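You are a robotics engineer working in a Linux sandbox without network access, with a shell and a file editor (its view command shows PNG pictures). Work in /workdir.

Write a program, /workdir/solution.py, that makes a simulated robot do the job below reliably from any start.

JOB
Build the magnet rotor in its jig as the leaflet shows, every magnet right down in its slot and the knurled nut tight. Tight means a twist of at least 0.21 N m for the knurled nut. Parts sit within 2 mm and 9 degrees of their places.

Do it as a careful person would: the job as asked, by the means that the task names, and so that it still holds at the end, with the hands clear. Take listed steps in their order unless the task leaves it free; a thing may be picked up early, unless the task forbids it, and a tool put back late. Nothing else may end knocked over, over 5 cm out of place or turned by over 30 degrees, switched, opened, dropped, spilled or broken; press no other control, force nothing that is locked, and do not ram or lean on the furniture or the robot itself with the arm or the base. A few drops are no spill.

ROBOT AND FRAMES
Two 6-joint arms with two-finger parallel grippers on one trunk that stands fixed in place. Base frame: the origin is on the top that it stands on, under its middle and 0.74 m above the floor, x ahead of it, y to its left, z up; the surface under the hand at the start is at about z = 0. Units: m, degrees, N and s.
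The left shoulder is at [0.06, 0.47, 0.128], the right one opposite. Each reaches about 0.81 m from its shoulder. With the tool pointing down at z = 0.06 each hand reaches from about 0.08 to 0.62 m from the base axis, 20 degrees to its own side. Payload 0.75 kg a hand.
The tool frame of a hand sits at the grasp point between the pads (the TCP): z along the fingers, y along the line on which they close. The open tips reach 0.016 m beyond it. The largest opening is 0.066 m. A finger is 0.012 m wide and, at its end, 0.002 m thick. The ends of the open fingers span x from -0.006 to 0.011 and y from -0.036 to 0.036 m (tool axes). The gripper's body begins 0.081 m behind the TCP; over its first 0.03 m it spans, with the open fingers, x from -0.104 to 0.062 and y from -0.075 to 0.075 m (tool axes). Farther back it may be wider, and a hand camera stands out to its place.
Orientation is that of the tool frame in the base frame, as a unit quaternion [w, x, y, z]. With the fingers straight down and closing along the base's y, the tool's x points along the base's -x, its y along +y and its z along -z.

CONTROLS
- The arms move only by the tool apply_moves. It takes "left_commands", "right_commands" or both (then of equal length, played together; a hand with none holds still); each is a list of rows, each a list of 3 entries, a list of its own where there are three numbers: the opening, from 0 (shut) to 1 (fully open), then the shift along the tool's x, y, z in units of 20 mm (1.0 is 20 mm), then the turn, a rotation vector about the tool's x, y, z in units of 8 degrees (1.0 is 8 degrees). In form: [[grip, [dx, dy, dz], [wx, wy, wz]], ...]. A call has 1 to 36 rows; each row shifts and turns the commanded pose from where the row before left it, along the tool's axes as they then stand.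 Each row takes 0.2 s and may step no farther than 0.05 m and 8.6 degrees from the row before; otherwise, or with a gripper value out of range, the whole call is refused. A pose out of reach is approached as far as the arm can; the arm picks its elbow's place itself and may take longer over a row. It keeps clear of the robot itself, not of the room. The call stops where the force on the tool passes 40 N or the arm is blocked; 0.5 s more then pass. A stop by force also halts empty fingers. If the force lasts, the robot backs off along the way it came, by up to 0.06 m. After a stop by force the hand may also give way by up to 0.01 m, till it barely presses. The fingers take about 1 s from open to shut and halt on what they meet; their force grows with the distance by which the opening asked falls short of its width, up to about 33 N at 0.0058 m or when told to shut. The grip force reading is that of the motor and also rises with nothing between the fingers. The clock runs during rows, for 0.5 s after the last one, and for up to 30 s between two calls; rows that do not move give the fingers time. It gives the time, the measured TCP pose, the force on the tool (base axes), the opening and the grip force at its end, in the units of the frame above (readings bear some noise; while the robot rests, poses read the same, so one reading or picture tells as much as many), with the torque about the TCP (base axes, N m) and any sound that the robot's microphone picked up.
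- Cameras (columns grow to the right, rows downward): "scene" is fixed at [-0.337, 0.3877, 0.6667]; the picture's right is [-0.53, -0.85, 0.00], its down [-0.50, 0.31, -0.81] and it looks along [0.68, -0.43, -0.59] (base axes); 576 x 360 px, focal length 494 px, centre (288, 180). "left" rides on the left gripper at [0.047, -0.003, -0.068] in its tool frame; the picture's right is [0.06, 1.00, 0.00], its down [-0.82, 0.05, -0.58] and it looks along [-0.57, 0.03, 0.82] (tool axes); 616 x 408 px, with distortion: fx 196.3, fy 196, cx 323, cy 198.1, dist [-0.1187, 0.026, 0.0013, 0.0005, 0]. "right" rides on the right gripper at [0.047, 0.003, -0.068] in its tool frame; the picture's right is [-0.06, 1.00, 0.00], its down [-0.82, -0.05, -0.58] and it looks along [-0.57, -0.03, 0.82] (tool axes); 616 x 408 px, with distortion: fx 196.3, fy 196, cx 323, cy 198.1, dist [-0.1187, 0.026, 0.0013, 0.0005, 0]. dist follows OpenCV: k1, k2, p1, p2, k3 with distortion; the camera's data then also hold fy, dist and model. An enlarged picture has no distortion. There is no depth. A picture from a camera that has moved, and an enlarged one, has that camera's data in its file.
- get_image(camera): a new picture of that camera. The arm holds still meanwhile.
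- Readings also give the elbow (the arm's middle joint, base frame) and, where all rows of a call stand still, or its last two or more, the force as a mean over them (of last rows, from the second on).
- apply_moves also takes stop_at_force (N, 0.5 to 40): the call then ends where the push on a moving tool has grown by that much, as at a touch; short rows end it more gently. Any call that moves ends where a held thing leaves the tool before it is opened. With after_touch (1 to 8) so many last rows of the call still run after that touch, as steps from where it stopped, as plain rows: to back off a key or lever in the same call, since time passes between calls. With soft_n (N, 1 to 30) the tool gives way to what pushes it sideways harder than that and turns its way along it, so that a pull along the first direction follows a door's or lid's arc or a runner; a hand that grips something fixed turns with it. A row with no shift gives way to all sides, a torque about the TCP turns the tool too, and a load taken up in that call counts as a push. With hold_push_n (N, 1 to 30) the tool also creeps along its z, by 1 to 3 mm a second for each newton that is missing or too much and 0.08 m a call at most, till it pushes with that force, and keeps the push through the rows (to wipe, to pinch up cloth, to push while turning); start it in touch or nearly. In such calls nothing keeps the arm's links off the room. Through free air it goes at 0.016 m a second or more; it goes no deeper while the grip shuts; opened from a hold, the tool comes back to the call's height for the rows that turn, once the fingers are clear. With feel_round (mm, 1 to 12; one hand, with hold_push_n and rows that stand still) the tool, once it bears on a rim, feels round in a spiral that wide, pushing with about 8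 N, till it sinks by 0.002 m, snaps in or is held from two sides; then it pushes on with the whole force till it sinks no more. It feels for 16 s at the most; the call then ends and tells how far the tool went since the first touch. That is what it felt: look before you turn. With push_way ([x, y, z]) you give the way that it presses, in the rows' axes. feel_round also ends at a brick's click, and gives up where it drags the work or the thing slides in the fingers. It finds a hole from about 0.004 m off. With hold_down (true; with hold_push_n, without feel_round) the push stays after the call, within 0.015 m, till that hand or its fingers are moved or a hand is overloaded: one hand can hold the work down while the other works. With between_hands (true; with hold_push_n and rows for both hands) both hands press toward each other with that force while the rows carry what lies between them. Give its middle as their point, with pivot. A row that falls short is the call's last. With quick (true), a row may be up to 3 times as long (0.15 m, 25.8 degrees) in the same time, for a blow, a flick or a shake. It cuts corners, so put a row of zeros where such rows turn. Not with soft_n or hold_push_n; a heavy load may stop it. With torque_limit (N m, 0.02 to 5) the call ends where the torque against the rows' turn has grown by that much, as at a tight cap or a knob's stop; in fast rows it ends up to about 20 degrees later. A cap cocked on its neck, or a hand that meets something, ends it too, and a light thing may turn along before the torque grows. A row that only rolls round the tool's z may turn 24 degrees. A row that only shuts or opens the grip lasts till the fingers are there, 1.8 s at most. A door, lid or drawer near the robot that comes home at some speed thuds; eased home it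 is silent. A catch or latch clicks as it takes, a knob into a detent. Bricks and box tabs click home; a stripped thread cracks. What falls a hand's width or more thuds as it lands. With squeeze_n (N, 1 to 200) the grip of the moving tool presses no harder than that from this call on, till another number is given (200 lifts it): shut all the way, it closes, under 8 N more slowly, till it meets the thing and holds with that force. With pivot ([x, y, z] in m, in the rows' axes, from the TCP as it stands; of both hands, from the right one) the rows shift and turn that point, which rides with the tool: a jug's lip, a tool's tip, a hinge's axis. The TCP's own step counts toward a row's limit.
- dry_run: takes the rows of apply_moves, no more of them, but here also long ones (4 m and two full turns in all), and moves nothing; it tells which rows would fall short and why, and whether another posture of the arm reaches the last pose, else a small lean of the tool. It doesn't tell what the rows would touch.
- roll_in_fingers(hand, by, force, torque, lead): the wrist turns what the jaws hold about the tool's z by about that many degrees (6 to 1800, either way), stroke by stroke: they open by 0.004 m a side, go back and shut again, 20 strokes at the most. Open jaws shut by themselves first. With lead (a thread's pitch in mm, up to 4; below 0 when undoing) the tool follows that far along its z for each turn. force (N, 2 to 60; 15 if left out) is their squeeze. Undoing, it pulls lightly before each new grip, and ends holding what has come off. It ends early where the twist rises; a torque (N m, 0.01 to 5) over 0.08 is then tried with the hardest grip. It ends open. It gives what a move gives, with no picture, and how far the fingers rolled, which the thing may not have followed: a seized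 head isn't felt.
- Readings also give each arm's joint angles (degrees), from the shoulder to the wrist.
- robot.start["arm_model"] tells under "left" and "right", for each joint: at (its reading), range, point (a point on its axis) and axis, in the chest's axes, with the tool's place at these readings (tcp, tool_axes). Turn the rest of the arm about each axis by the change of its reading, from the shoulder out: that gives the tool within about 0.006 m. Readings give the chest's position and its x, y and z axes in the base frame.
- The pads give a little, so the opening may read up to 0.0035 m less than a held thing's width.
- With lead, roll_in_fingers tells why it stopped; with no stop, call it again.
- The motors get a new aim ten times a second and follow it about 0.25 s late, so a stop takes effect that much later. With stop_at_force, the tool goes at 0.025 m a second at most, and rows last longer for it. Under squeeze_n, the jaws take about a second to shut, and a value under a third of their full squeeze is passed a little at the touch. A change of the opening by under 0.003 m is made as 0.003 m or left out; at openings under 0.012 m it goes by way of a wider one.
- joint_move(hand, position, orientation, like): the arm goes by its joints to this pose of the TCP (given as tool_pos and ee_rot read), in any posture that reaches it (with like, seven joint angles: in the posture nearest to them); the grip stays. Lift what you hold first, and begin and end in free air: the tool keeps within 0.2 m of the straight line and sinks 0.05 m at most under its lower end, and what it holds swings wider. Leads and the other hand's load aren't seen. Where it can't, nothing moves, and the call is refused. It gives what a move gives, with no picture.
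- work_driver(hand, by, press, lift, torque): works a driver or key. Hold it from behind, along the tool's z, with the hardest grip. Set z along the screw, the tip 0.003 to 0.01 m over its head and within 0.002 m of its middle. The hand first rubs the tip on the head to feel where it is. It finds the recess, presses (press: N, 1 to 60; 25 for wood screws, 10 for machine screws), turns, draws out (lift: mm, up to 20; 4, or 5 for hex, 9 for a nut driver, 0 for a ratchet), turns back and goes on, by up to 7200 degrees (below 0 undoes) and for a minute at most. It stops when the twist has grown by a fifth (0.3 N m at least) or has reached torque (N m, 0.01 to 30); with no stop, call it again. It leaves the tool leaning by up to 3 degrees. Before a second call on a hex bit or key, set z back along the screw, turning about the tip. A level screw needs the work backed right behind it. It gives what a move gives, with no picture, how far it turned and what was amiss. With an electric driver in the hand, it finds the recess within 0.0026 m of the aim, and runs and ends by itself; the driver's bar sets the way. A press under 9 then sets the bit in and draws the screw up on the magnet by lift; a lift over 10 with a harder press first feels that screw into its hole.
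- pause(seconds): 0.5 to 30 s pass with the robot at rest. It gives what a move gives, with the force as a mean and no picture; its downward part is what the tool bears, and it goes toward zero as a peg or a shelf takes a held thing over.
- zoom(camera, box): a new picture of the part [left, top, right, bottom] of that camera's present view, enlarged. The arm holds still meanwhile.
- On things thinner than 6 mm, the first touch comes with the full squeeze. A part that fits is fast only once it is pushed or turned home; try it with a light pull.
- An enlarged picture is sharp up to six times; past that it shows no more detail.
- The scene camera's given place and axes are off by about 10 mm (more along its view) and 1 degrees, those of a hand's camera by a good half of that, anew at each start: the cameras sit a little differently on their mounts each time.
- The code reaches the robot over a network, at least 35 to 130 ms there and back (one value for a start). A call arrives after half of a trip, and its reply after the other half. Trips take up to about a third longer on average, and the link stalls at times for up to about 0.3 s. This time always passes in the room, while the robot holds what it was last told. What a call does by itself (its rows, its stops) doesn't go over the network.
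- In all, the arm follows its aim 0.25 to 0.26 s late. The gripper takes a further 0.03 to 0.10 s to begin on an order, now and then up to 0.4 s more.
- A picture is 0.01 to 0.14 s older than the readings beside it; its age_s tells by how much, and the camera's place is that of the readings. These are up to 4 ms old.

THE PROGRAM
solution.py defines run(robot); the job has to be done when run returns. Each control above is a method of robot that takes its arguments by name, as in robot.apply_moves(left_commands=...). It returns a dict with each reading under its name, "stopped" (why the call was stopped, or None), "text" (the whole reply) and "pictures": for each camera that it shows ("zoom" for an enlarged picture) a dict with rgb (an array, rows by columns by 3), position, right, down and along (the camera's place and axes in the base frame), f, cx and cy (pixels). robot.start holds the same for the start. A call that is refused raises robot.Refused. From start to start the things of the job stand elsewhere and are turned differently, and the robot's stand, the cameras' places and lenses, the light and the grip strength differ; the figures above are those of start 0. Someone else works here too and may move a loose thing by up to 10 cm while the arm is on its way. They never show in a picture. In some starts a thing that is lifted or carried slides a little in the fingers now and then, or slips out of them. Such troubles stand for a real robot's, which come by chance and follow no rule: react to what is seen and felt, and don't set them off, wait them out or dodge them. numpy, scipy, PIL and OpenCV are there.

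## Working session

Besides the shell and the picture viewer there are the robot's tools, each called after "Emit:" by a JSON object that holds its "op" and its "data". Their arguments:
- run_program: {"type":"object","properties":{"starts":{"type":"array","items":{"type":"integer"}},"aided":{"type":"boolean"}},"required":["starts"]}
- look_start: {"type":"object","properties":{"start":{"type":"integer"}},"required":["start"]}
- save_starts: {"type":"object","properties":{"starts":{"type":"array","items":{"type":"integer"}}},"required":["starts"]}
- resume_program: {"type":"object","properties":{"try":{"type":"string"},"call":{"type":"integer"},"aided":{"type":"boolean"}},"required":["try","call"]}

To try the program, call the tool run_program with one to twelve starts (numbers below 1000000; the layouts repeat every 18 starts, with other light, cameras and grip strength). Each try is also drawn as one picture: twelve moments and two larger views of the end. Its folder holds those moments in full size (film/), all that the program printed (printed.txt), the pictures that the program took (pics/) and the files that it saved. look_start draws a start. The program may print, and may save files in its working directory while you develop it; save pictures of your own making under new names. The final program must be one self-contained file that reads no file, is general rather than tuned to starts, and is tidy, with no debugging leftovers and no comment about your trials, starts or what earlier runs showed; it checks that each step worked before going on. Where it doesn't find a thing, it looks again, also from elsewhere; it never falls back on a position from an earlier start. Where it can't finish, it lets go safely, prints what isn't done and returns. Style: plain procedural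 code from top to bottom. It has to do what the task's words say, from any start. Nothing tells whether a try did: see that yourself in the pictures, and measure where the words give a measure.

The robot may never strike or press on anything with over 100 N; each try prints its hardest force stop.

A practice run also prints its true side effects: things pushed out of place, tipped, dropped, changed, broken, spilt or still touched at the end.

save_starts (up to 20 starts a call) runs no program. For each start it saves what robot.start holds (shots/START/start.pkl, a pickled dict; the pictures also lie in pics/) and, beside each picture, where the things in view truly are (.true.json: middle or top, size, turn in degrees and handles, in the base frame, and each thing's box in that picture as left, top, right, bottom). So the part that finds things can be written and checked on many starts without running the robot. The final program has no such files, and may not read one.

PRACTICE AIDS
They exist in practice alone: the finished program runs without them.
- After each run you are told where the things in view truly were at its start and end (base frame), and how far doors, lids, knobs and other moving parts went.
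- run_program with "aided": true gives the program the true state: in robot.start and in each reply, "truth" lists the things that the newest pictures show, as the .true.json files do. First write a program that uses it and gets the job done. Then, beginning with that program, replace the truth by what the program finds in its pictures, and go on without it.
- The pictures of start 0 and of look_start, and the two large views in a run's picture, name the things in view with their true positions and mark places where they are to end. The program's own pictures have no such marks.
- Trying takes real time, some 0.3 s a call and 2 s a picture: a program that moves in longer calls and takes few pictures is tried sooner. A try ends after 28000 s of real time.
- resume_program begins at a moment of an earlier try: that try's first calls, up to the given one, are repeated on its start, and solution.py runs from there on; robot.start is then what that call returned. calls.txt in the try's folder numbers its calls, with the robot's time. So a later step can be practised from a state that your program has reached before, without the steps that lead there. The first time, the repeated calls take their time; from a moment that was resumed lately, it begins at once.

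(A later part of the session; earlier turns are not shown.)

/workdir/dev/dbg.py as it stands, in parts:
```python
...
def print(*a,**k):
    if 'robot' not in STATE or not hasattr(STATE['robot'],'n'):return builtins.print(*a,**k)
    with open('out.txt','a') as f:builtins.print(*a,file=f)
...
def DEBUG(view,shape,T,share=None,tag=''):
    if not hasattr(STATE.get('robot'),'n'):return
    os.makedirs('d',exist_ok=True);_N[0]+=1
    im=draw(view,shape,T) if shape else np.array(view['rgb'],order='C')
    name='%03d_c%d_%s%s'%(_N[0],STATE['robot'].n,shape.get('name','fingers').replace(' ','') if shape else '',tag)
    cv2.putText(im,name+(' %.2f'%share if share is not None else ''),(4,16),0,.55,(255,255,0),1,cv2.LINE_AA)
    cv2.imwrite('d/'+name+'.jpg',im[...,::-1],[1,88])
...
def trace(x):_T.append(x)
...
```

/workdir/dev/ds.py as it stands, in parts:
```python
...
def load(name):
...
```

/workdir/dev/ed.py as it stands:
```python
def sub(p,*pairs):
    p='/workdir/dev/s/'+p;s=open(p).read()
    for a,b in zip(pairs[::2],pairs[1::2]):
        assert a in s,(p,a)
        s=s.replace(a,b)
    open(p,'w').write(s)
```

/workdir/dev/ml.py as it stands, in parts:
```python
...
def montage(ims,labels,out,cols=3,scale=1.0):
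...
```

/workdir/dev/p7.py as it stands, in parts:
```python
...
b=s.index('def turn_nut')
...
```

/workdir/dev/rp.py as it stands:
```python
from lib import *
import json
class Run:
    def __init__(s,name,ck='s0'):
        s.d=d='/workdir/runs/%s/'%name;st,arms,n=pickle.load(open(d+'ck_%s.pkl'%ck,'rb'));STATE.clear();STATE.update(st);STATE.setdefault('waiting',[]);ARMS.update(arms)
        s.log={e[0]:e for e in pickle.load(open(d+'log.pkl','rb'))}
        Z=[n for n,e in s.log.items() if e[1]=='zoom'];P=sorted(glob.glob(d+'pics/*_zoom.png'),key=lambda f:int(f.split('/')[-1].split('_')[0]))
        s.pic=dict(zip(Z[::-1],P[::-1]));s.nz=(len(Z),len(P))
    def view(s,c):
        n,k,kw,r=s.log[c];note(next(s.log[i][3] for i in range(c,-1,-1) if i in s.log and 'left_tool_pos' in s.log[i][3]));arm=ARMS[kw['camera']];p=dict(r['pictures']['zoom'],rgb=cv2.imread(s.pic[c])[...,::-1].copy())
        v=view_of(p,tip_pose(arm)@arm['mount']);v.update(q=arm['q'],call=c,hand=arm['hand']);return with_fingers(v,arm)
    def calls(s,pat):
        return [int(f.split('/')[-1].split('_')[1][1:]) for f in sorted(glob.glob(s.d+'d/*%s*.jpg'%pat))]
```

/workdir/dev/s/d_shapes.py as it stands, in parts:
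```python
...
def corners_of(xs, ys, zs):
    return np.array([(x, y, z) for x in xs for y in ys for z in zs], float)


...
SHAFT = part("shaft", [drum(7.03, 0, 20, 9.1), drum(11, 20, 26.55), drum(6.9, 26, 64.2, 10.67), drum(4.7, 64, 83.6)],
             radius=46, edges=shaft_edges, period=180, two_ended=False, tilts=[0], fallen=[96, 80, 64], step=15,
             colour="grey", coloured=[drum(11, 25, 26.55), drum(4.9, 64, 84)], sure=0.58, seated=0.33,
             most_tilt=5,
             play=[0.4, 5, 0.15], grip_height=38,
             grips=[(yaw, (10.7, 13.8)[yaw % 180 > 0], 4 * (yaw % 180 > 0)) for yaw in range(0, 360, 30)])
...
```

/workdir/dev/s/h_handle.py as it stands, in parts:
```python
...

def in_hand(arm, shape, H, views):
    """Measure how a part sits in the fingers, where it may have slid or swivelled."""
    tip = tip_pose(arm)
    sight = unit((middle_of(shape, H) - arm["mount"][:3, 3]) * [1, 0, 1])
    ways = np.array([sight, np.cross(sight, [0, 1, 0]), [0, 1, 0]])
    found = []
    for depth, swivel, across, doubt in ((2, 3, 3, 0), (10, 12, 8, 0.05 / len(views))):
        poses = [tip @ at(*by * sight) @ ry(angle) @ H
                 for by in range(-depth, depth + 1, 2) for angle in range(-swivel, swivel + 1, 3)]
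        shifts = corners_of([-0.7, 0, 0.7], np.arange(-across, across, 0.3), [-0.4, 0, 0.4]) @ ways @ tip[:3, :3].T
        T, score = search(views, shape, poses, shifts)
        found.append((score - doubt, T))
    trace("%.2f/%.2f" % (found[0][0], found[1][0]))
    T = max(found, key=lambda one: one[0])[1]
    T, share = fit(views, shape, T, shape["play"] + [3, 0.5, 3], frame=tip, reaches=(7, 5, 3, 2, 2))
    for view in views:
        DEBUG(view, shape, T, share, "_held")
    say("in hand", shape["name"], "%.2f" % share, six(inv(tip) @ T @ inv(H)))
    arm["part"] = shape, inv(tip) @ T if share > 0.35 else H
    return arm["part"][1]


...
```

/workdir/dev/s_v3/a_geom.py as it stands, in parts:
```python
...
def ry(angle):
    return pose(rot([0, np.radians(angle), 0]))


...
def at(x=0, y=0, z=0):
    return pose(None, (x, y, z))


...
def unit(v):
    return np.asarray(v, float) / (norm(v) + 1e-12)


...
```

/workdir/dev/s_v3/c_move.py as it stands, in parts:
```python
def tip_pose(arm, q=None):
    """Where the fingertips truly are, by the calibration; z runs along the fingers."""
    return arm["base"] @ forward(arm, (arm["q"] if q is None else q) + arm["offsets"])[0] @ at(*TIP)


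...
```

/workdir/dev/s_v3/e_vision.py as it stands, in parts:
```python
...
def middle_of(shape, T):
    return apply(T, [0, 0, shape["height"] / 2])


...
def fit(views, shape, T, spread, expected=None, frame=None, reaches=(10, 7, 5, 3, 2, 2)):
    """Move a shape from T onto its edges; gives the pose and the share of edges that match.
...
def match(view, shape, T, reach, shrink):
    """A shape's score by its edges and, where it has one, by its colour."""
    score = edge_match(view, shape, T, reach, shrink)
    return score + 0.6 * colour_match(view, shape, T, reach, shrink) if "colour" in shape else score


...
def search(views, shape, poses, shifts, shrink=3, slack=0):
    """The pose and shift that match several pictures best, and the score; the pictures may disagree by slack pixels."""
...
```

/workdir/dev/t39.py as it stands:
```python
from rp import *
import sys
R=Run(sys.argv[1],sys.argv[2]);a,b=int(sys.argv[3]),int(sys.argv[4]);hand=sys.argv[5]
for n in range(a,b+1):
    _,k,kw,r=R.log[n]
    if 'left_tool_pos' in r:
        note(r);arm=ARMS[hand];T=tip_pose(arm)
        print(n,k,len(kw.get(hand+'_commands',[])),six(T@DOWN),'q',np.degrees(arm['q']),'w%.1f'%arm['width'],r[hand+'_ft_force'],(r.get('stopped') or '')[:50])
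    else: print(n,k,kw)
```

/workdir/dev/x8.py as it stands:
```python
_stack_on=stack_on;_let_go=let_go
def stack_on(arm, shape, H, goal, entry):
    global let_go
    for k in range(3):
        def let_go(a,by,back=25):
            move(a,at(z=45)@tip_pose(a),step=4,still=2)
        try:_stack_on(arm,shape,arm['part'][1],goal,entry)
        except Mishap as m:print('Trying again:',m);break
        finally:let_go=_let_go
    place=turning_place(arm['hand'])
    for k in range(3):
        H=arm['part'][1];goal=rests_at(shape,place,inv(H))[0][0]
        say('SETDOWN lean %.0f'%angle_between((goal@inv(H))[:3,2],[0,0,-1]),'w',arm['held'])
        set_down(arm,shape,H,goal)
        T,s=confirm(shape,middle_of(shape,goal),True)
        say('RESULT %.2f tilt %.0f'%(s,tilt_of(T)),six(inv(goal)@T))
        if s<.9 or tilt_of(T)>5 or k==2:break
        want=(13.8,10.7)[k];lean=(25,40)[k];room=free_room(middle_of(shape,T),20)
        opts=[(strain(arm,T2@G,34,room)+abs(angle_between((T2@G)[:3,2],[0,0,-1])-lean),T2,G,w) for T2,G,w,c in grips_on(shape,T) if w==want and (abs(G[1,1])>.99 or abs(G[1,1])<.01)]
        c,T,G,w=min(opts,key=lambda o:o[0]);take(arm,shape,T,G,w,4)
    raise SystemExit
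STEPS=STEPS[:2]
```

```bash
cd /workdir/runs; for r in 056_*; do echo $r; awk '/===== the shaft/,0' $r/out.txt | grep -v "socket\|post\|confirm\|candidates" | sed 's/^\[[0-9]* [0-9]*s\]//' | python -c "
import sys,re
o=''
for l in sys.stdin:
    l=l.strip()
    if l.startswith('aim'):o+=' '+' '.join(re.findall(r'(?:18|14):\S+',l))
    elif 'peck' in l:o+=' '+('x;' if 'BLOCK' in l else 'OK\n')
    elif 'in hand' in l:o+=' sw'+re.findall(r'-?\d+\.\d+',l)[2]
    elif l.startswith('plan'):o+=l[:120]+'\n'
    elif 'turning' in l or re.match(r'[\d.]+/',l):pass
    else:o+=' '+l+('\n' if 'RESULT' in l else '')
print(re.sub(' +',' ',o))"; done
```

```text
056_start243
 ===== the shaft cpu 9plan shaft left True cost 5.1 w 10.7 [-59.51 -13.74 -143.58 115.95 -37.56 35.88] [-35.16 -35.18 -84.89 277.17 46.96 4
 at6 2.2 shut [ 1.11 -0.33 0.42] w 9.9 sw0.14 18:0.2,0.2,-0.1 14:0.3,-0.2,1.9 OK
 sw0.29 18:0.1,0.1,0.9 14:0.2,0.2,-0.7 OK
 sw0.50 18:0.3,-0.1,0.9 14:0.3,-0.0,1.3 OK
 SETDOWN lean 46 w 10.7 sw1.91 3:-0.5,-0.0,-0.7 -1:-0.6,0.3,0.2 RESULT 1.51 tilt 0 [ 0.01 -0.02 -179.13 -1.72 1.15 0.00]
 at6 1.2 shut [ -0.40 -0.11 -0.02] w 12.6 SETDOWN lean 25 w 13.8 sw-2.73 3:0.1,-1.7,2.3 -1:0.3,-4.2,5.5 RESULT 1.56 tilt 0 [ -0.02 0.01 -174.17 2.11 -4.01 0.00]
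 at6 1.0 shut [ 0.49 0.08 1.56] w 9.9 SETDOWN lean 40 w 10.7 sw0.86 3:-0.2,0.1,0.0 -1:-0.3,0.2,0.9 RESULT 1.47 tilt 0 [ 0.00 0.01 -0.38 1.56 0.63 0.00]

056_start246
 ===== the shaft cpu 10plan shaft left False cost 11.4 w 13.8 [ 11.86 23.10 -53.46 143.73 364.82 35.28] [-26.11 15.07 117.76 390.63 458.90 
 at6 1.6 shut [ 0.09 -0.91 0.77] w 12.7 sw-3.08 3:-0.1,0.3,-0.5 -1:-0.5,0.0,1.1plan shaft left True cost 1.9 w 10.7 [ 13.28 -22.60 59.93 390.10 459.69 35.28] [-19.67 -19.57 -88.73 234.68 45.73 43
 at6 1.1 shut [ -0.52 1.97 0.62] w 9.8 sw-0.06 18:0.1,-0.0,-0.7 14:-0.0,0.4,1.2 OK
 sw0.27 18:0.3,0.1,1.0 14:0.4,-0.1,2.0 OK
 sw0.06 18:0.1,-0.0,0.3 14:0.0,-0.1,0.6 OK
 SETDOWN lean 25 w 10.7 sw0.94 3:-0.7,0.4,-0.3 -1:-0.5,0.1,1.0 RESULT 1.37 tilt 0 [ 0.01 -0.02 172.45 -2.38 -4.16 4.54]
 at6 1.3 shut [ 1.17 0.14 -0.71] w 12.7 SETDOWN lean 25 w 13.8 sw-2.76 3:2.3,-2.3,4.5 RESULT 1.40 tilt 0 [ -0.02 0.00 171.00 -3.75 -1.22 3.67]
 at6 3.2 shut [ 1.21 0.02 -0.39] w 9.7 SETDOWN lean 40 w 10.7 sw-0.52 3:-0.9,0.3,-2.0 -1:-1.0,0.2,1.1 RESULT 1.43 tilt 0 [ -0.01 -0.02 177.58 -2.02 -3.85 0.00]

056_start248
 ===== the shaft cpu 10plan shaft left True cost 1.9 w 10.7 [ -8.23 -24.08 -37.11 371.58 127.70 35.28] [-19.59 -19.61 -88.38 288.29 48.23 43
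 at6 0.3 shut [ 0.46 -0.36 -0.09] w 9.9 sw0.40 18:-0.6,-0.2,1.0 14:-0.2,-0.8,4.6 x; sw1.31 18:-0.0,0.2,1.1 14:-0.0,-0.1,1.3 OK
 sw-0.15 18:-0.1,-0.2,0.9 14:0.4,-0.5,-0.3 OK
 sw-0.26 18:0.1,0.1,0.8 14:0.4,-0.5,0.3 OK
 SETDOWN lean 26 w 10.7 sw5.82 3:-1.7,-0.8,-1.7 -1:-1.5,-0.8,1.3 RESULT 0.21 tilt 68 [ 59.23 -34.02 14.74 14.17 62.40 33.26]

056_start261
 ===== the shaft cpu 10plan shaft left True cost 5.0 w 10.7 [-59.38 -13.84 -143.32 117.13 -37.45 35.88] [-35.16 -35.18 -84.89 279.54 47.18 4
 at6 1.9 shut [ -0.24 -0.42 0.28] w 9.9 sw-0.23 18:-0.1,-0.3,0.8 14:0.1,-0.4,4.7 x; sw0.44 18:0.4,-0.1,-0.4 14:0.7,0.1,1.7 OK
 sw1.57 18:0.4,0.2,1.0 14:0.4,-0.3,5.0 x; sw-1.05 18:0.4,-0.1,-0.3 14:0.4,-0.1,-0.7 OK
 sw-0.10 18:0.6,-0.4,1.1 14:0.2,-0.3,0.7 OK
 SETDOWN lean 46 w 10.7 sw-0.58 3:0.3,1.2,-0.6 -1:0.2,0.6,1.2 RESULT 1.38 tilt 0 [ 0.00 0.01 1.94 0.69 0.11 0.00]
 at6 0.8 shut [ -0.47 0.73 -1.22] w 12.9 SETDOWN lean 25 w 13.8 sw-1.02 3:-0.1,-0.2,0.1 -1:0.1,-0.4,2.2 RESULT 1.48 tilt 0 [ 0.00 0.01 0.50 0.49 -2.03 0.00]
 at6 1.6 shut [ 0.50 0.94 0.84] w 9.9 SETDOWN lean 40 w 10.7 sw-0.08 3:-0.6,-0.6,-1.8 -1:-0.5,-0.7,1.5 RESULT 1.39 tilt 0 [ 0.01 -0.03 -179.39 -2.04 0.98 0.00]

056_start262
 ===== the shaft cpu 10plan shaft right True cost 3.9 w 10.7 [ 10.05 -23.62 45.38 374.49 1.08 35.28] [ 19.59 -19.62 88.35 282.85 51.07 4
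 at6 1.7 shut [ -0.68 0.66 -0.91] w 9.8 sw4.39 18:0.1,-0.4,1.6 14:0.5,0.5,4.5 x; sw-8.15 18:0.0,0.1,-0.9 14:0.2,-0.2,-1.4 OK
 sw1.19 18:-0.1,-0.1,-0.5 14:0.3,-0.5,-0.9 OK
 sw0.99 18:0.4,-0.0,-0.8 14:0.2,-0.1,0.7 OK
 SETDOWN lean 23 w 10.7 sw-0.15 3:0.0,-0.2,-2.0 -1:-0.1,1.7,1.9 RESULT 1.56 tilt 0 [ -0.00 0.01 -0.39 1.09 0.82 0.00]
 at6 0.8 shut [ 0.36 -0.34 -0.55] w 12.6 SETDOWN lean 25 w 13.8 sw1.48 3:-0.4,-0.0,-2.0 -1:0.7,-0.2,-2.0 RESULT 1.54 tilt 0 [ 0.01 0.00 -14.04 -0.60 -0.22 0.00]
 at6 1.8 shut [ 0.18 -0.44 -1.03] w 9.8 SETDOWN lean 40 w 10.7 sw8.69 3:-1.0,1.0,1.9 -1:-1.1,0.8,5.6 RESULT 0.38 tilt 89 [-27.00 -106.53 -103.94 -6.36 -32.45 15.61]

056_start266
 ===== the shaft cpu 10plan shaft left True cost 1.9 w 10.7 [ -8.25 -24.07 -37.23 372.46 126.64 35.28] [-19.58 -19.62 -88.33 288.86 48.42 43
 at6 1.2 shut [ 1.51 -0.09 0.32] w 9.8 sw-0.09 18:-0.3,0.0,0.9 14:-0.1,0.1,0.4 OK
 sw-1.53 18:0.1,-0.2,0.5 14:0.3,0.0,0.0 OK
 sw0.33 18:0.5,-0.7,1.4 14:1.0,-1.7,5.6 x; sw2.02 18:-0.2,-0.3,0.7 14:0.0,-0.3,0.6 OK
 SETDOWN lean 26 w 10.7 sw-0.18 3:-0.7,0.5,-0.8 -1:-0.6,0.7,1.1 RESULT 1.47 tilt 0 [ -0.00 -0.01 179.05 -0.90 1.97 0.00]
 at6 0.7 shut [ 0.21 -0.55 0.07] w 13.0 SETDOWN lean 25 w 13.8 sw-0.79 3:0.0,-0.4,0.3 -1:-0.3,-0.7,1.9 RESULT 1.46 tilt 0 [ 0.00 -0.01 173.34 0.36 -1.41 0.00]
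 at6 1.1 shut [ 0.08 -0.18 1.35] w 9.8 SETDOWN lean 40 w 10.7 sw0.13 3:0.3,0.0,-0.8 -1:-0.3,-0.2,0.6 RESULT 1.45 tilt 0 [ 0.01 -0.02 178.24 -0.72 0.38 0.00]
```

```bash
cd /workdir/dev; ls ../runs/056_start262/d | grep held | tr '\n' ' '; ls ../runs/056_start248/d | grep held | tr '\n' ' '; cat ml.py; python - <<'E'
import glob,cv2
from ml import montage
a=sorted(glob.glob('/workdir/runs/056_start262/d/*held*'));b=sorted(glob.glob('/workdir/runs/056_start248/d/*held*'))
fs=a[:4]+a[-1:]+b[-1:]
montage([cv2.imread(f)[...,::-1] for f in fs],['']*len(fs),'/workdir/m1.png',3,0.85)
E
```

```text
048_c125_shaft_held.jpg 049_c125_shaft_held.jpg 052_c140_shaft_held.jpg 053_c140_shaft_held.jpg 056_c163_shaft_held.jpg 057_c163_shaft_held.jpg 060_c186_shaft_held.jpg 061_c186_shaft_held.jpg 062_c208_shaft_held.jpg 067_c236_shaft_held.jpg 072_c263_shaft_held.jpg 048_c123_shaft_held.jpg 049_c123_shaft_held.jpg 052_c141_shaft_held.jpg 053_c141_shaft_held.jpg 056_c155_shaft_held.jpg 057_c155_shaft_held.jpg 060_c178_shaft_held.jpg 061_c178_shaft_held.jpg 062_c194_shaft_held.jpg import sys,pickle,numpy as np
from PIL import Image, ImageDraw
def montage(ims,labels,out,cols=3,scale=1.0):
    ims=[Image.fromarray(np.asarray(i).astype(np.uint8)) for i in ims]
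    if scale!=1: ims=[i.resize((int(i.width*scale),int(i.height*scale)),Image.LANCZOS) for i in ims]
    w=max(i.width for i in ims);h=max(i.height for i in ims)
    cols=min(cols,len(ims));rows=(len(ims)+cols-1)//cols
    M=Image.new('RGB',(w*cols,h*rows))
    for k,i in enumerate(ims):
        M.paste(i,((k%cols)*w,(k//cols)*h))
        ImageDraw.Draw(M).text(((k%cols)*w+3,(k//cols)*h+3),labels[k],fill=(255,255,0))
    M.save(out)
if __name__=='__main__':
    L=pickle.load(open(sys.argv[1]+'/log.pkl','rb'))['log']
    sel=sys.argv[2].split(',')
    idx=[i for i,e in enumerate(L) if e['tag'] in sel or str(i) in sel]
    montage([L[i]['pic']['rgb'] for i in idx],['%d %s f=%d'%(i,L[i]['tag'],L[i]['pic']['f']) for i in idx],sys.argv[3],int(sys.argv[4]) if len(sys.argv)>4 else 3,float(sys.argv[5]) if len(sys.argv)>5 else 1)
```

View /workdir/m1.png

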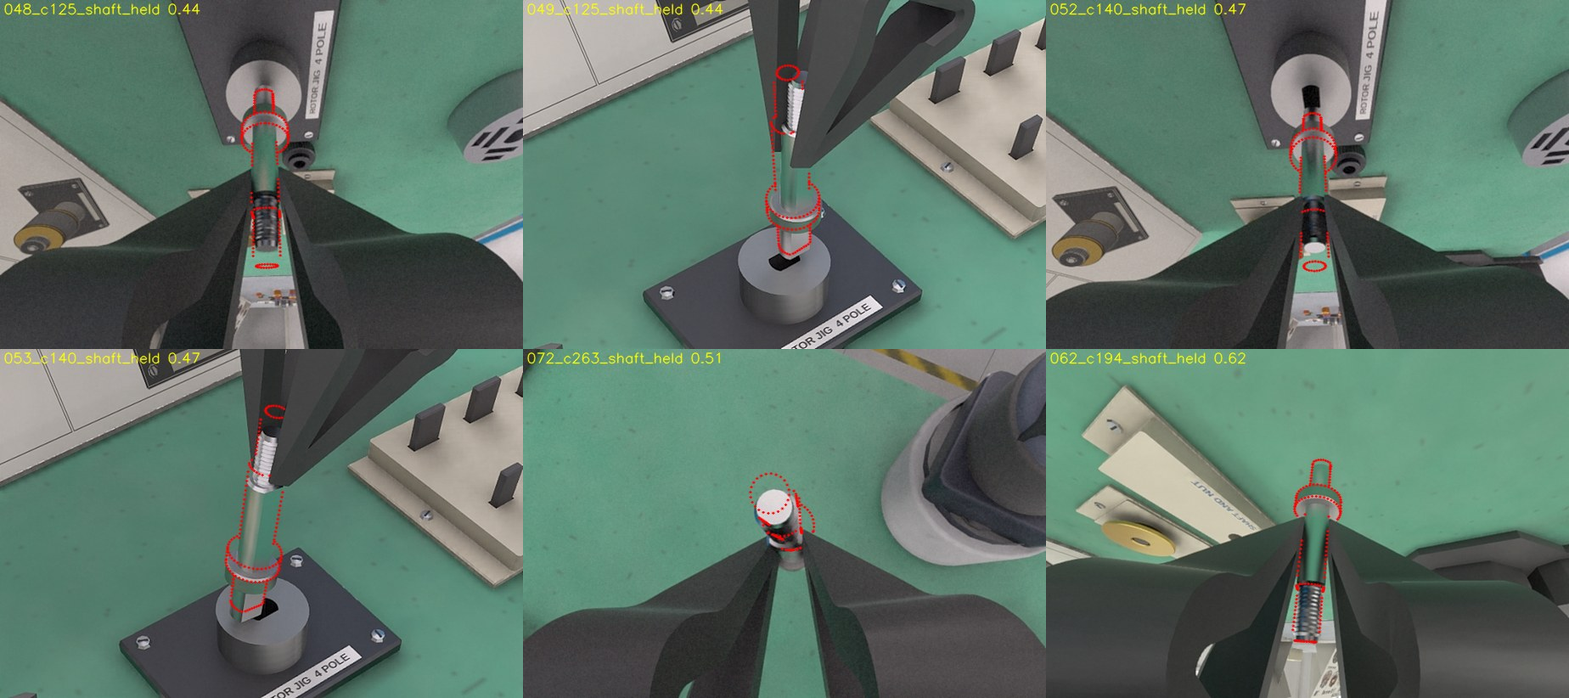

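```bash
cd /workdir/dev; awk '/===== the shaft/,0' ../runs/056_start262/out.txt | grep -B1 "in hand" | cut -c1-150 | head -16; cat lib.py | head -30; python - <<'E'
import pickle
L=pickle.load(open('/workdir/runs/056_start262/log.pkl','rb'))
for e in L:
    if 112<=e[0]<=126 or 137<=e[0]<=141:print(e[0],e[1],e[2].get('camera'),e[3].get('right_gripper_width'),e[3].get('right_grip_force'))
E
```

```text
     socket 0.94 0.1,-0.2,-0.5,0.2 socket 0.95 -0.0,0.4,-0.6,0.2 0.06/0.24
[125 232s] in hand shaft 0.44 [ -0.20   4.39   0.03   4.32  -0.20   9.52]
--
     socket 0.95 0.1,-0.2,-0.3,0.3 socket 0.94 -0.1,0.2,-0.8,0.4 0.17/0.26
[140 249s] in hand shaft 0.47 [  0.44  -8.15  -0.05   2.22   0.09  11.76]
--
     socket 0.96 0.1,-0.2,-0.3,0.3 socket 0.97 -0.0,0.1,-0.6,0.2 0.36/0.48
[163 285s] in hand shaft 0.85 [ -0.07   1.19  -0.01   2.62   0.22   6.20]
--
     socket 0.94 0.1,0.2,-0.5,0.4 socket 0.98 -0.1,0.3,-0.4,0.4 0.57/0.55
[186 321s] in hand shaft 0.84 [ -0.23   0.99   0.02   0.15   0.03  -0.08]
--
     0.88/0.83
[208 355s] in hand shaft 0.96 [ -0.07  -0.15   0.02   0.03  -0.13   0.74]
--
     0.55/0.58
import glob,os
_d=os.path.dirname(os.path.abspath(__file__))
exec(''.join(open(f).read() for f in sorted(glob.glob(_d+'/s/*.py'))+[_d+'/dbg.py']))
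from ml import montage
112 zoom right None None
113 apply_moves None 0.034 0.0
114 apply_moves None 0.034 0.1
115 apply_moves None 0.034 0.1
116 apply_moves None 0.0098 33.0
117 apply_moves None 0.0098 32.2
118 apply_moves None 0.0098 32.7
119 apply_moves None 0.0098 32.9
120 apply_moves None 0.0098 32.4
121 apply_moves None 0.0098 33.1
122 apply_moves None 0.0098 33.4
123 zoom right None None
124 zoom left None None
125 zoom right None None
126 apply_moves None 0.0098 33.3
137 apply_moves None 0.0085 33.0
138 zoom right None None
139 zoom left None None
140 zoom right None None
141 apply_moves None 0.0085 33.1
```

```bash
cd /workdir/dev
python - <<'E'
from ed import sub
s=open('s/h_handle.py').read()
a=s.index('def in_hand');b=s.index('    for view in views:\n        DEBUG(view, shape, T, share, "_held")')
s=s[:a]+'''def in_hand(arm, shape, H, views):
    """Measure how a part sits in the fingers, where it may have shifted, swivelled or slid down."""
    tip, found = tip_pose(arm), []
    ray = unit((middle_of(shape, H) - arm["mount"][:3, 3]) * [1, 0, 1])
    ways = np.array([ray, np.cross(ray, [0, 1, 0]), [0, 1, 0]])
    swivel_shows = len(views) > 1 or shape is not SHAFT
    for depth, swivel, across, slide, doubt in ((2, 3, 3, 0, 0), (10, 12, 8, 0, 0.05), (0, 3, 3, 0.4, 0.04)):
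        poses = [at(z=-down) @ tip @ at(*by * ray) @ ry(angle) @ H
                 for down in np.arange(0, slide * shape["height"] + 1, 2) for by in range(-depth, depth + 1, 2)
                 for angle in (range(-swivel, swivel + 1, 3) if swivel_shows else [0])]
        shifts = corners_of([-0.7, 0, 0.7], np.arange(-across, across, 0.3), [-0.4, 0, 0.4]) @ ways @ tip[:3, :3].T
        T, score = search(views, shape, poses, shifts)
        found.append((score - doubt / len(views), T))
    trace("%.2f/%.2f/%.2f" % (found[0][0], found[1][0], found[2][0]))
    spread = [*np.multiply(shape["play"], [1, 1 if swivel_shows else 0.02, 1]), 3, 0.5, 3]
    T, share = fit(views, shape, max(found, key=lambda one: one[0])[1], spread, frame=tip, reaches=(7, 5, 3, 2, 2))
'''+s[b:]
open('s/h_handle.py','w').write(s)
E
./rs.sh "" "" "" x8.py
```

```text
(no output)
```

Emit:
{"op": "run_program", "data": {"starts": [262,248,267,269]}}

```text
start 262: the program ran to its end; ended at 502 s after 294 calls; force stops 0; side effects: none; picture: runs/057_start262/film.png
truly, at the start (base frame, m): rotor shaft middle [0.375, 0.001, 0.042], turned 45.0 degrees; brass end plate middle [0.35, 0.309, 0.018], turned -90.0 degrees; brass end plate middle [0.35, 0.221, 0.018], turned -90.0 degrees; slotted rotor core middle [0.117, 0.088, 0.015], turned 94.0 degrees; wide magnet middle [0.343, -0.109, 0.019], turned -90.0 degrees; wide magnet middle [0.343, -0.153, 0.019], turned -90.0 degrees; wide magnet middle [0.343, -0.197, 0.019], turned -90.0 degrees; wide magnet middle [0.343, -0.241, 0.019], turned -90.0 degrees; narrow magnet middle [0.283, -0.109, 0.019], turned -90.0 degrees; narrow magnet middle [0.283, -0.153, 0.019], turned -90.0 degrees; narrow magnet middle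 [0.283, -0.197, 0.019], turned -90.0 degrees; narrow magnet middle [0.283, -0.241, 0.019], turned -90.0 degrees; knurled nut middle [0.261, 0.124, 0.008], turned -69.0 degrees; leaflet middle [0.561, 0.049, 0.133], turned -87.0 degrees
truly, at the end (base frame, m): rotor shaft middle [0.09, -0.083, 0.042], turned -150.0 degrees; brass end plate middle [0.35, 0.309, 0.018], turned -90.0 degrees; brass end plate middle [0.35, 0.221, 0.018], turned -90.0 degrees; slotted rotor core middle [0.117, 0.088, 0.015], turned 94.0 degrees; wide magnet middle [0.343, -0.109, 0.019], turned -90.0 degrees; wide magnet middle [0.343, -0.153, 0.019], turned -90.0 degrees; wide magnet middle [0.343, -0.197, 0.019], turned -90.0 degrees; wide magnet middle [0.343, -0.241, 0.019], turned -90.0 degrees; narrow magnet middle [0.283, -0.109, 0.019], turned -90.0 degrees; narrow magnet middle [0.283, -0.153, 0.019], turned -90.0 degrees; narrow magnet middle [0.283, -0.197, 0.019], turned -90.0 degrees; narrow magnet middle [0.283, -0.241, 0.019], turned -90.0 degrees; knurled nut middle [0.261, 0.124, 0.008], turned -69.0 degrees; leaflet middle [0.561, 0.049, 0.133], turned -87.0 degrees
[294 502s] confirm shaft [ 91.19 -82.66  42.53] tilt 0 score 0.91 share 0.80
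[294 502s] RESULT 1.57 tilt 0 [  0.00   0.01  -0.11  -0.30  -2.90   0.00]

start 248: the program ran to its end; ended at 425 s after 232 calls; force stops 0; side effects: none; picture: runs/057_start248/film.png
truly, at the start (base frame, m): rotor shaft middle [0.368, 0.128, 0.042], turned 144.0 degrees; brass end plate middle [0.35, 0.309, 0.018], turned -90.0 degrees; brass end plate middle [0.35, 0.221, 0.018], turned -90.0 degrees; slotted rotor core middle [0.195, 0.466, 0.015], turned 56.0 degrees; wide magnet middle [0.343, -0.109, 0.019], turned -90.0 degrees; wide magnet middle [0.343, -0.153, 0.019], turned -90.0 degrees; wide magnet middle [0.343, -0.197, 0.019], turned -90.0 degrees; wide magnet middle [0.343, -0.241, 0.019], turned -90.0 degrees; narrow magnet middle [0.283, -0.109, 0.019], turned -90.0 degrees; narrow magnet middle [0.283, -0.153, 0.019], turned -90.0 degrees; narrow magnet middle [0.283, -0.197, 0.019], turned -90.0 degrees; narrow magnet middle [0.283, -0.241, 0.019], turned -90.0 degrees; knurled nut middle [0.161, 0.114, 0.008], turned 109.0 degrees; leaflet middle [0.582, 0.075, 0.133], turned -95.0 degrees
truly, at the end (base frame, m): rotor shaft middle [0.147, 0.219, 0.042], turned 60.0 degrees; brass end plate middle [0.35, 0.309, 0.018], turned -90.0 degrees; brass end plate middle [0.35, 0.221, 0.018], turned -90.0 degrees; slotted rotor core middle [0.195, 0.466, 0.015], turned 56.0 degrees; wide magnet middle [0.343, -0.109, 0.019], turned -90.0 degrees; wide magnet middle [0.343, -0.153, 0.019], turned -90.0 degrees; wide magnet middle [0.343, -0.197, 0.019], turned -90.0 degrees; narrow magnet middle [0.283, -0.109, 0.019], turned -90.0 degrees; narrow magnet middle [0.283, -0.197, 0.019], turned -90.0 degrees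; narrow magnet middle [0.283, -0.241, 0.019], turned -90.0 degrees; knurled nut middle [0.161, 0.114, 0.008], turned 109.0 degrees
[232 425s] confirm shaft [149.71 218.77  41.65] tilt 0 score 0.85 share 0.83
[232 425s] RESULT 1.46 tilt 0 [  0.01  -0.01 -178.79  -1.20  -0.37   0.00]

start 267: the program ran to its end; ended at 299 s after 157 calls; force stops 0; side effects: none; picture: runs/057_start267/film.png
truly, at the start (base frame, m): rotor shaft middle [0.053, 0.072, 0.042], turned -52.0 degrees; brass end plate middle [0.25, 0.359, 0.018], turned -90.0 degrees; brass end plate middle [0.25, 0.271, 0.018], turned -90.0 degrees; slotted rotor core middle [0.205, 0.483, 0.015], turned 97.0 degrees; wide magnet middle [0.243, -0.059, 0.019], turned -90.0 degrees; wide magnet middle [0.243, -0.103, 0.019], turned -90.0 degrees; wide magnet middle [0.243, -0.147, 0.019], turned -90.0 degrees; wide magnet middle [0.243, -0.191, 0.019], turned -90.0 degrees; narrow magnet middle [0.183, -0.059, 0.019], turned -90.0 degrees; narrow magnet middle [0.183, -0.103, 0.019], turned -90.0 degrees; narrow magnet middle [0.183, -0.147, 0.019], turned -90.0 degrees; narrow magnet middle [0.183, -0.191, 0.019], turned -90.0 degrees; leaflet middle [0.472, 0.18, 0.133], turned -94.0 degrees
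truly, at the end (base frame, m): rotor shaft middle [0.388, 0.524, 0.009], turned 137.0 degrees; brass end plate middle [0.25, 0.359, 0.018], turned -90.0 degrees; brass end plate middle [0.25, 0.271, 0.018], turned -90.0 degrees; slotted rotor core middle [0.205, 0.483, 0.015], turned 97.0 degrees; wide magnet middle [0.243, -0.059, 0.019], turned -90.0 degrees; wide magnet middle [0.243, -0.103, 0.019], turned -90.0 degrees; wide magnet middle [0.243, -0.147, 0.019], turned -90.0 degrees; wide magnet middle [0.243, -0.191, 0.019], turned -90.0 degrees; narrow magnet middle [0.183, -0.059, 0.019], turned -90.0 degrees; narrow magnet middle [0.183, -0.103, 0.019], turned -90.0 degrees; narrow magnet middle [0.183, -0.147, 0.019], turned -90.0 degrees; narrow magnet middle [0.183, -0.191, 0.019], turned -90.0 degrees; knurled nut middle [0.063, 0.151, 0.008], turned 106.0 degrees
[157 299s] confirm shaft [312.36 477.65  45.91] tilt 53 score 0.12 share 0.16
[157 299s] RESULT 0.21 tilt 53 [ -0.96 -58.96  89.10   5.72  20.04  20.41]

start 269: the program ran to its end; ended at 440 s after 238 calls; force stops 0; side effects: none; picture: runs/057_start269/film.png
truly, at the start (base frame, m): rotor shaft middle [0.184, 0.376, 0.042], turned -107.0 degrees; brass end plate middle [0.35, 0.309, 0.018], turned -90.0 degrees; brass end plate middle [0.35, 0.221, 0.018], turned -90.0 degrees; slotted rotor core middle [0.353, 0.47, 0.015], turned -151.0 degrees; wide magnet middle [0.343, -0.109, 0.019], turned -90.0 degrees; wide magnet middle [0.343, -0.153, 0.019], turned -90.0 degrees; wide magnet middle [0.343, -0.197, 0.019], turned -90.0 degrees; wide magnet middle [0.343, -0.241, 0.019], turned -90.0 degrees; narrow magnet middle [0.283, -0.109, 0.019],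 turned -90.0 degrees; narrow magnet middle [0.283, -0.153, 0.019], turned -90.0 degrees; narrow magnet middle [0.283, -0.197, 0.019], turned -90.0 degrees; narrow magnet middle [0.283, -0.241, 0.019], turned -90.0 degrees; knurled nut middle [0.177, 0.286, 0.008], turned 159.0 degrees
truly, at the end (base frame, m): rotor shaft middle [0.207, 0.247, 0.009], turned 158.0 degrees; brass end plate middle [0.35, 0.309, 0.018], turned -90.0 degrees; brass end plate middle [0.35, 0.221, 0.018], turned -90.0 degrees; slotted rotor core middle [0.353, 0.47, 0.015], turned -151.0 degrees; wide magnet middle [0.343, -0.109, 0.019], turned -90.0 degrees; wide magnet middle [0.343, -0.153, 0.019], turned -90.0 degrees; wide magnet middle [0.343, -0.197, 0.019], turned -90.0 degrees; wide magnet middle [0.343, -0.241, 0.019], turned -90.0 degrees; narrow magnet middle [0.283, -0.109, 0.019], turned -90.0 degrees; narrow magnet middle [0.283, -0.153, 0.019], turned -90.0 degrees; narrow magnet middle [0.283, -0.197, 0.019], turned -90.0 degrees; narrow magnet middle [0.283, -0.241, 0.019], turned -90.0 degrees; knurled nut middle [0.178, 0.293, 0.008], turned 158.0 degrees; leaflet middle [0.56, -0.049, 0.133], turned -100.0 degrees
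[238 439s] confirm shaft [159.61 224.38  28.56] tilt 80 score 0.15 share 0.17
[238 439s] RESULT 0.26 tilt 80 [-104.60  -8.23 -122.24 -45.71 -20.61  21.24]
```

```bash
cd /workdir/runs; cat > ../dev/sh.py <<'E'
import sys,re,glob
for d in sorted(glob.glob('/workdir/runs/%s*'%sys.argv[1])):
    o=d[-12:]+'\n';on=False
    for l in open(d+'/out.txt'):
        on=on or '===== the shaft' in l
        l=re.sub(r'^\[\d+ \d+s\]','',l).strip()
        if not on or re.search('post|confirm|candidates|turning|=====',l):continue
        if l.startswith('aim'):o+=' '+' '.join(re.findall(r'(?:18|14):\S+',l))
        elif 'peck' in l:o+=' '+('x;' if 'BLOCK' in l else 'OK\n')
        elif 'in hand' in l:v=re.findall(r'-?\d+\.\d+',l);o+=' [sh%s sw%s z%s]'%(v[0],v[2],v[6])
        elif l.startswith('plan'):o+='\n'+l[:125]+'\n'
        elif re.search(r'[\d.]+/[-\d.]+/',l):o+=' '+l.split()[-1]
        else:o+=' '+l+('\n' if 'RESULT' in l else '')
    print(re.sub(' +',' ',o))
E
python ../dev/sh.py 057
```

```text
057_start248

plan shaft left True cost 1.9 w 10.7 [ -8.04 -24.13 -36.25 371.00 126.07 35.28] [-19.61 -19.61 -88.45 286.20 47.90 43.28]
 at6 1.4 shut [ 0.83 -0.04 -0.23] w 9.9 0.49/0.47/0.44 [sh0.79 sw0.77 z-1.12] 18:0.4,-0.1,1.3 14:0.3,0.2,0.1 OK
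 0.56/0.53/0.54 [sh0.75 sw-0.10 z-0.01] 18:-0.2,-0.2,1.1 14:0.6,-0.0,0.8 OK
 0.58/0.55/0.55 [sh0.74 sw-0.42 z0.05] 18:0.1,0.2,1.2 14:0.2,-0.1,-0.6 OK
 SETDOWN lean 25 w 10.7 0.76/0.71/0.69 [sh0.74 sw-0.01 z1.35] 3:0.1,0.9,-0.5 -1:-0.1,0.5,1.2 RESULT 1.50 tilt 0 [ 0.01 0.02 1.28 -0.28 -0.33 0.00]
 at6 0.7 shut [ -0.09 0.04 0.07] w 12.9 SETDOWN lean 25 w 13.8 0.53/0.48/0.49 [sh0.82 sw-0.03 z-1.58] 3:0.3,-0.2,0.0 -1:-0.1,-1.3,2.1 RESULT 1.52 tilt 0 [ 0.01 0.02 -0.48 -0.58 -1.93 0.00]
 at6 1.3 shut [ 0.61 0.50 -0.11] w 9.9 SETDOWN lean 40 w 10.7 0.65/0.60/0.61 [sh0.81 sw0.01 z-0.63] 3:0.2,0.0,-0.6 -1:-0.5,-0.3,0.1 RESULT 1.46 tilt 0 [ 0.01 -0.01 -178.79 -1.20 -0.37 0.00]

057_start262

plan shaft right True cost 3.9 w 10.7 [ 9.49 -23.78 42.88 376.73 1.74 35.28] [ 19.57 -19.63 88.26 285.57 51.08 43.28]
 at6 1.1 shut [ 0.05 0.76 0.28] w 9.8 0.52/0.49/0.50 [sh0.80 sw0.73 z-0.76] 18:0.3,-0.2,0.5 14:0.2,-0.2,-0.8 OK
 0.54/0.52/0.52 [sh0.79 sw-0.45 z0.16] 18:0.4,0.8,1.6 14:0.6,1.8,5.7 x; 0.52/0.50/0.52 [sh0.76 sw1.79 z-0.13] 18:-1.5,-0.3,2.3 14:0.1,0.5,0.5 OK
 0.47/0.44/0.45 [sh0.81 sw0.14 z-0.11] 18:0.3,0.1,1.6 14:0.3,0.4,5.5 x; 0.52/0.50/0.49 [sh0.75 sw0.56 z0.13] 18:0.4,0.9,1.9 14:0.7,2.5,5.8 x; 0.51/0.48/0.49 [sh0.74 sw2.49 z-0.24] 18:0.2,-0.2,-0.2 14:-0.3,-0.4,1.9 OK
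 SETDOWN lean 30 w 10.7 0.66/0.61/0.60 [sh0.83 sw-0.03 z1.71] 3:-0.1,0.2,-1.0 -1:-0.4,0.7,1.4 RESULT 1.56 tilt 0 [ -0.00 0.01 -0.71 -1.36 -0.63 0.00]
 at6 0.8 shut [ 0.15 0.66 0.13] w 12.8 SETDOWN lean 25 w 13.8 0.50/0.45/0.44 [sh0.61 sw-0.02 z-1.42] 3:0.1,-0.9,-0.8 -1:-0.4,-1.0,1.4 RESULT 1.55 tilt 0 [ -0.01 -0.01 160.90 -1.40 1.03 0.00]
 at6 0.6 shut [ 0.53 -0.25 -0.13] w 9.8 SETDOWN lean 40 w 10.7 0.64/0.59/0.60 [sh0.84 sw0.08 z-1.69] 3:0.6,-1.9,0.3 -1:0.7,-1.9,4.1 RESULT 1.57 tilt 0 [ 0.00 0.01 -0.11 -0.30 -2.90 0.00]

057_start267

plan shaft left False cost 6.4 w 13.8 [-10.37 28.80 38.74 51.20 72.13 35.40] [-31.29 18.07 116.78 300.75 488.70 35.40]
 at6 0.9 shut [ -0.89 0.48 0.57] w 12.7 0.65/0.65/0.64 [sh0.90 sw-0.00 z-1.05] 3:0.1,-0.2,-0.8 -1:0.8,-0.8,2.3
plan shaft left True cost 2.2 w 10.7 [ 3.20 -19.82 18.24 301.88 489.08 35.18] [-15.69 -15.69 -88.99 183.41 99.01 43.18]
 at6 0.6 shut [ -0.41 0.25 -0.90] w 9.8 [call 142 apply_moves stopped: stopped in row 4 (left hand): the held thing left the tool; the commanded pose is now the measured one] Trying again: the part left the fingers SETDOWN lean 20 w 0 -0.00/0.05/0.10 [sh0.10 sw0.00 z26.43] 3:0.2,-0.2,-0.4 -1:-0.1,0.1,-0.3 RESULT 0.21 tilt 53 [ -0.96 -58.96 89.10 5.72 20.04 20.41]

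057_start269

plan shaft left False cost 8.0 w 13.8 [ 8.26 18.86 -46.81 183.95 377.07 35.18] [-10.47 18.13 59.37 149.49 219.11 35.18]
 at6 0.6 shut [ 0.21 -0.71 0.26] w 12.7 0.58/0.53/0.54 [sh0.84 sw-0.02 z-2.33] 3:0.5,-0.0,1.4 -1:0.3,-0.2,1.7
plan shaft left True cost 0.5 w 10.7 [ -0.02 0.03 -171.35 149.62 220.00 35.00] [ -0.00 -0.00 -90.11 283.56 49.05 43.00]
 at6 0.6 shut [ -0.05 -0.08 0.10] w 9.7 0.41/0.38/0.37 [sh0.79 sw-0.83 z-2.44] 18:-0.1,0.2,1.0 14:0.1,0.1,1.5 OK
 0.46/0.43/0.44 [sh0.85 sw-0.49 z-0.15] 18:0.3,-0.4,2.0 14:0.0,0.1,1.0 OK
 0.47/0.44/0.45 [sh0.85 sw-0.33 z-0.04] 18:-0.0,-0.3,0.0 14:-0.4,-0.4,0.1 OK
 SETDOWN lean 2 w 10.7 0.68/0.63/0.65 [sh0.81 sw0.05 z0.86] 3:-0.1,0.4,-1.2 -1:-0.0,-0.2,1.7 RESULT 1.43 tilt 0 [ -0.01 -0.01 2.29 -0.09 -0.35 0.00]
 at6 0.2 shut [ 0.33 -0.24 1.54] w 12.7 SETDOWN lean 25 w 13.8 0.48/0.49/0.42 [sh0.46 sw0.00 z-6.77] 3:0.0,-2.2,5.9 RESULT 0.26 tilt 80 [-104.60 -8.23 -122.24 -45.71 -20.61 21.24]
```

```bash
cd /workdir/runs; grep -l "left the tool\|left the fingers" */out.txt */printed.txt 2>/dev/null; echo; for d in 04[3-9]* 05*; do [ -f $d/out.txt ] && grep -h "in hand" $d/out.txt | python -c "
import sys,re
o=[]
for i,l in enumerate(sys.stdin):
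    v=[float(x) for x in re.findall(r'-?\d+\.\d+',l)]
    if abs(v[6])>2.6 or abs(v[4])>2.6:o.append('%s%s(%.2f x%.1f z%.1f)'%(l.split()[0],l.split()[4],v[0],v[4],v[6]))
if o:print('$d',*o)"; done; python ../dev/t39.py 057_start267 s0 139 143 left 2>/dev/null | cut -c1-200 || true; cd ../dev; python t39.py 057_start267 s0 139 143 left | cut -c1-200
```

```text
046_start217/out.txt
051_start220/out.txt
057_start267/out.txt
020_start3/printed.txt
021_start3/printed.txt

043_start217 [121shaft(0.76 x0.3 z-2.9)
043_start228 [121shaft(0.62 x0.9 z-3.9) [790core(0.96 x1.4 z-10.6)
043_start231 [123shaft(0.61 x-9.0 z0.8)
049_start222 [123shaft(0.53 x1.5 z-2.8) [144shaft(0.57 x3.5 z1.3) [155shaft(0.43 x-6.6 z-2.5) [195shaft(0.70 x1.8 z-4.8) [234shaft(0.46 x-1.0 z-3.1) [242shaft(0.51 x7.6 z1.1) [250shaft(0.61 x-1.7 z-4.5) [257shaft(0.51 x-2.9 z-3.0) [270shaft(0.52 x2.3 z3.4) [375shaft(0.58 x2.6 z-3.3) [415shaft(0.50 x-2.7 z-3.0) [422shaft(0.49 x2.8 z3.2) [484shaft(0.54 x4.0 z-2.7) [521shaft(0.59 x3.9 z2.4) [536shaft(0.59 x-2.8 z-1.7) [551shaft(0.55 x0.0 z3.6)
049_start231 [120shaft(0.64 x-2.3 z7.9) [151shaft(0.36 x2.6 z7.4) [227shaft(0.75 x1.8 z3.0) [279shaft(0.48 x-2.5 z-3.0)
050_start217 [123shaft(0.75 x0.3 z-2.7)
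051_start217 [125shaft(0.73 x0.4 z-3.9) [502narrow(0.90 x2.5 z-3.0)
051_start220 [634nut(0.72 x-2.6 z-4.2)
052_start220 [661nut(0.53 x2.4 z-5.2)
052_start236 [416narrow(0.96 x-3.6 z-6.3)
052_start242 [207core(0.98 x-0.1 z5.4)
053_start243 [356shaft(0.76 x-0.3 z-3.2)
053_start246 [182shaft(0.73 x-3.3 z0.2)
053_start250 [124shaft(0.80 x-0.9 z-3.5)
053_start251 [149shaft(0.79 x0.7 z-2.7)
056_start243 [185shaft(0.78 x-1.2 z3.9) [213shaft(0.60 x2.1 z-4.7)
056_start246 [247shaft(0.62 x1.0 z-3.3) [273shaft(0.84 x-2.3 z4.6)
056_start262 [125shaft(0.44 x4.3 z9.5) [140shaft(0.47 x2.2 z11.8) [163shaft(0.85 x2.6 z6.2) [236shaft(0.55 x-4.5 z4.8) [263shaft(0.51 x10.0 z-0.6)
057_start248 [122shaft(0.79 x2.8 z-1.1)
057_start267 [146shaft(0.10 x8.3 z26.4)
057_start269 [228shaft(0.46 x6.8 z-6.8)
139 apply_moves 1 [  3.08 -19.96  17.97 302.23 489.17  34.50] q [  0.13 -22.24 152.03 -10.69  31.27  24.31] w9.8 [-1.2, -1.4, 4.6] 
140 apply_moves 2 [  3.09 -19.96  17.98 302.23 489.27  34.50] q [  0.11 -22.24 152.03 -10.70  31.27  24.30] w9.8 [-2.5, -1.3, 5.3] 
141 apply_moves 6 [  2.85 -19.91  18.19 300.90 488.58  59.46] q [  0.05 -26.69 149.32  -8.50  38.30  21.96] w9.8 [0.3, 0.9, -6.8] 
142 apply_moves 4 [  2.18 -20.28  18.56 299.82 487.62 136.82] q [ -0.38 -34.81 138.45  -5.37  56.58  18.10] w0.0 [1.2, -0.5, 0.9] stopped in row 4 (left hand): the held thing left 
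143 joint_move 0 [  2.19 -20.20  18.56 299.30 487.63 136.43] q [ -0.38 -34.84 138.53  -5.37  56.62  18.10] w0.0 [0.4, -0.1, -3.0] 
139 apply_moves 1 [  3.08 -19.96  17.97 302.23 489.17  34.50] q [  0.13 -22.24 152.03 -10.69  31.27  24.31] w9.8 [-1.2, -1.4, 4.6] 
140 apply_moves 2 [  3.09 -19.96  17.98 302.23 489.27  34.50] q [  0.11 -22.24 152.03 -10.70  31.27  24.30] w9.8 [-2.5, -1.3, 5.3] 
141 apply_moves 6 [  2.85 -19.91  18.19 300.90 488.58  59.46] q [  0.05 -26.69 149.32  -8.50  38.30  21.96] w9.8 [0.3, 0.9, -6.8] 
142 apply_moves 4 [  2.18 -20.28  18.56 299.82 487.62 136.82] q [ -0.38 -34.81 138.45  -5.37  56.58  18.10] w0.0 [1.2, -0.5, 0.9] stopped in row 4 (left hand): the held thing left 
143 joint_move 0 [  2.19 -20.20  18.56 299.30 487.63 136.43] q [ -0.38 -34.84 138.53  -5.37  56.62  18.10] w0.0 [0.4, -0.1, -3.0] 
```

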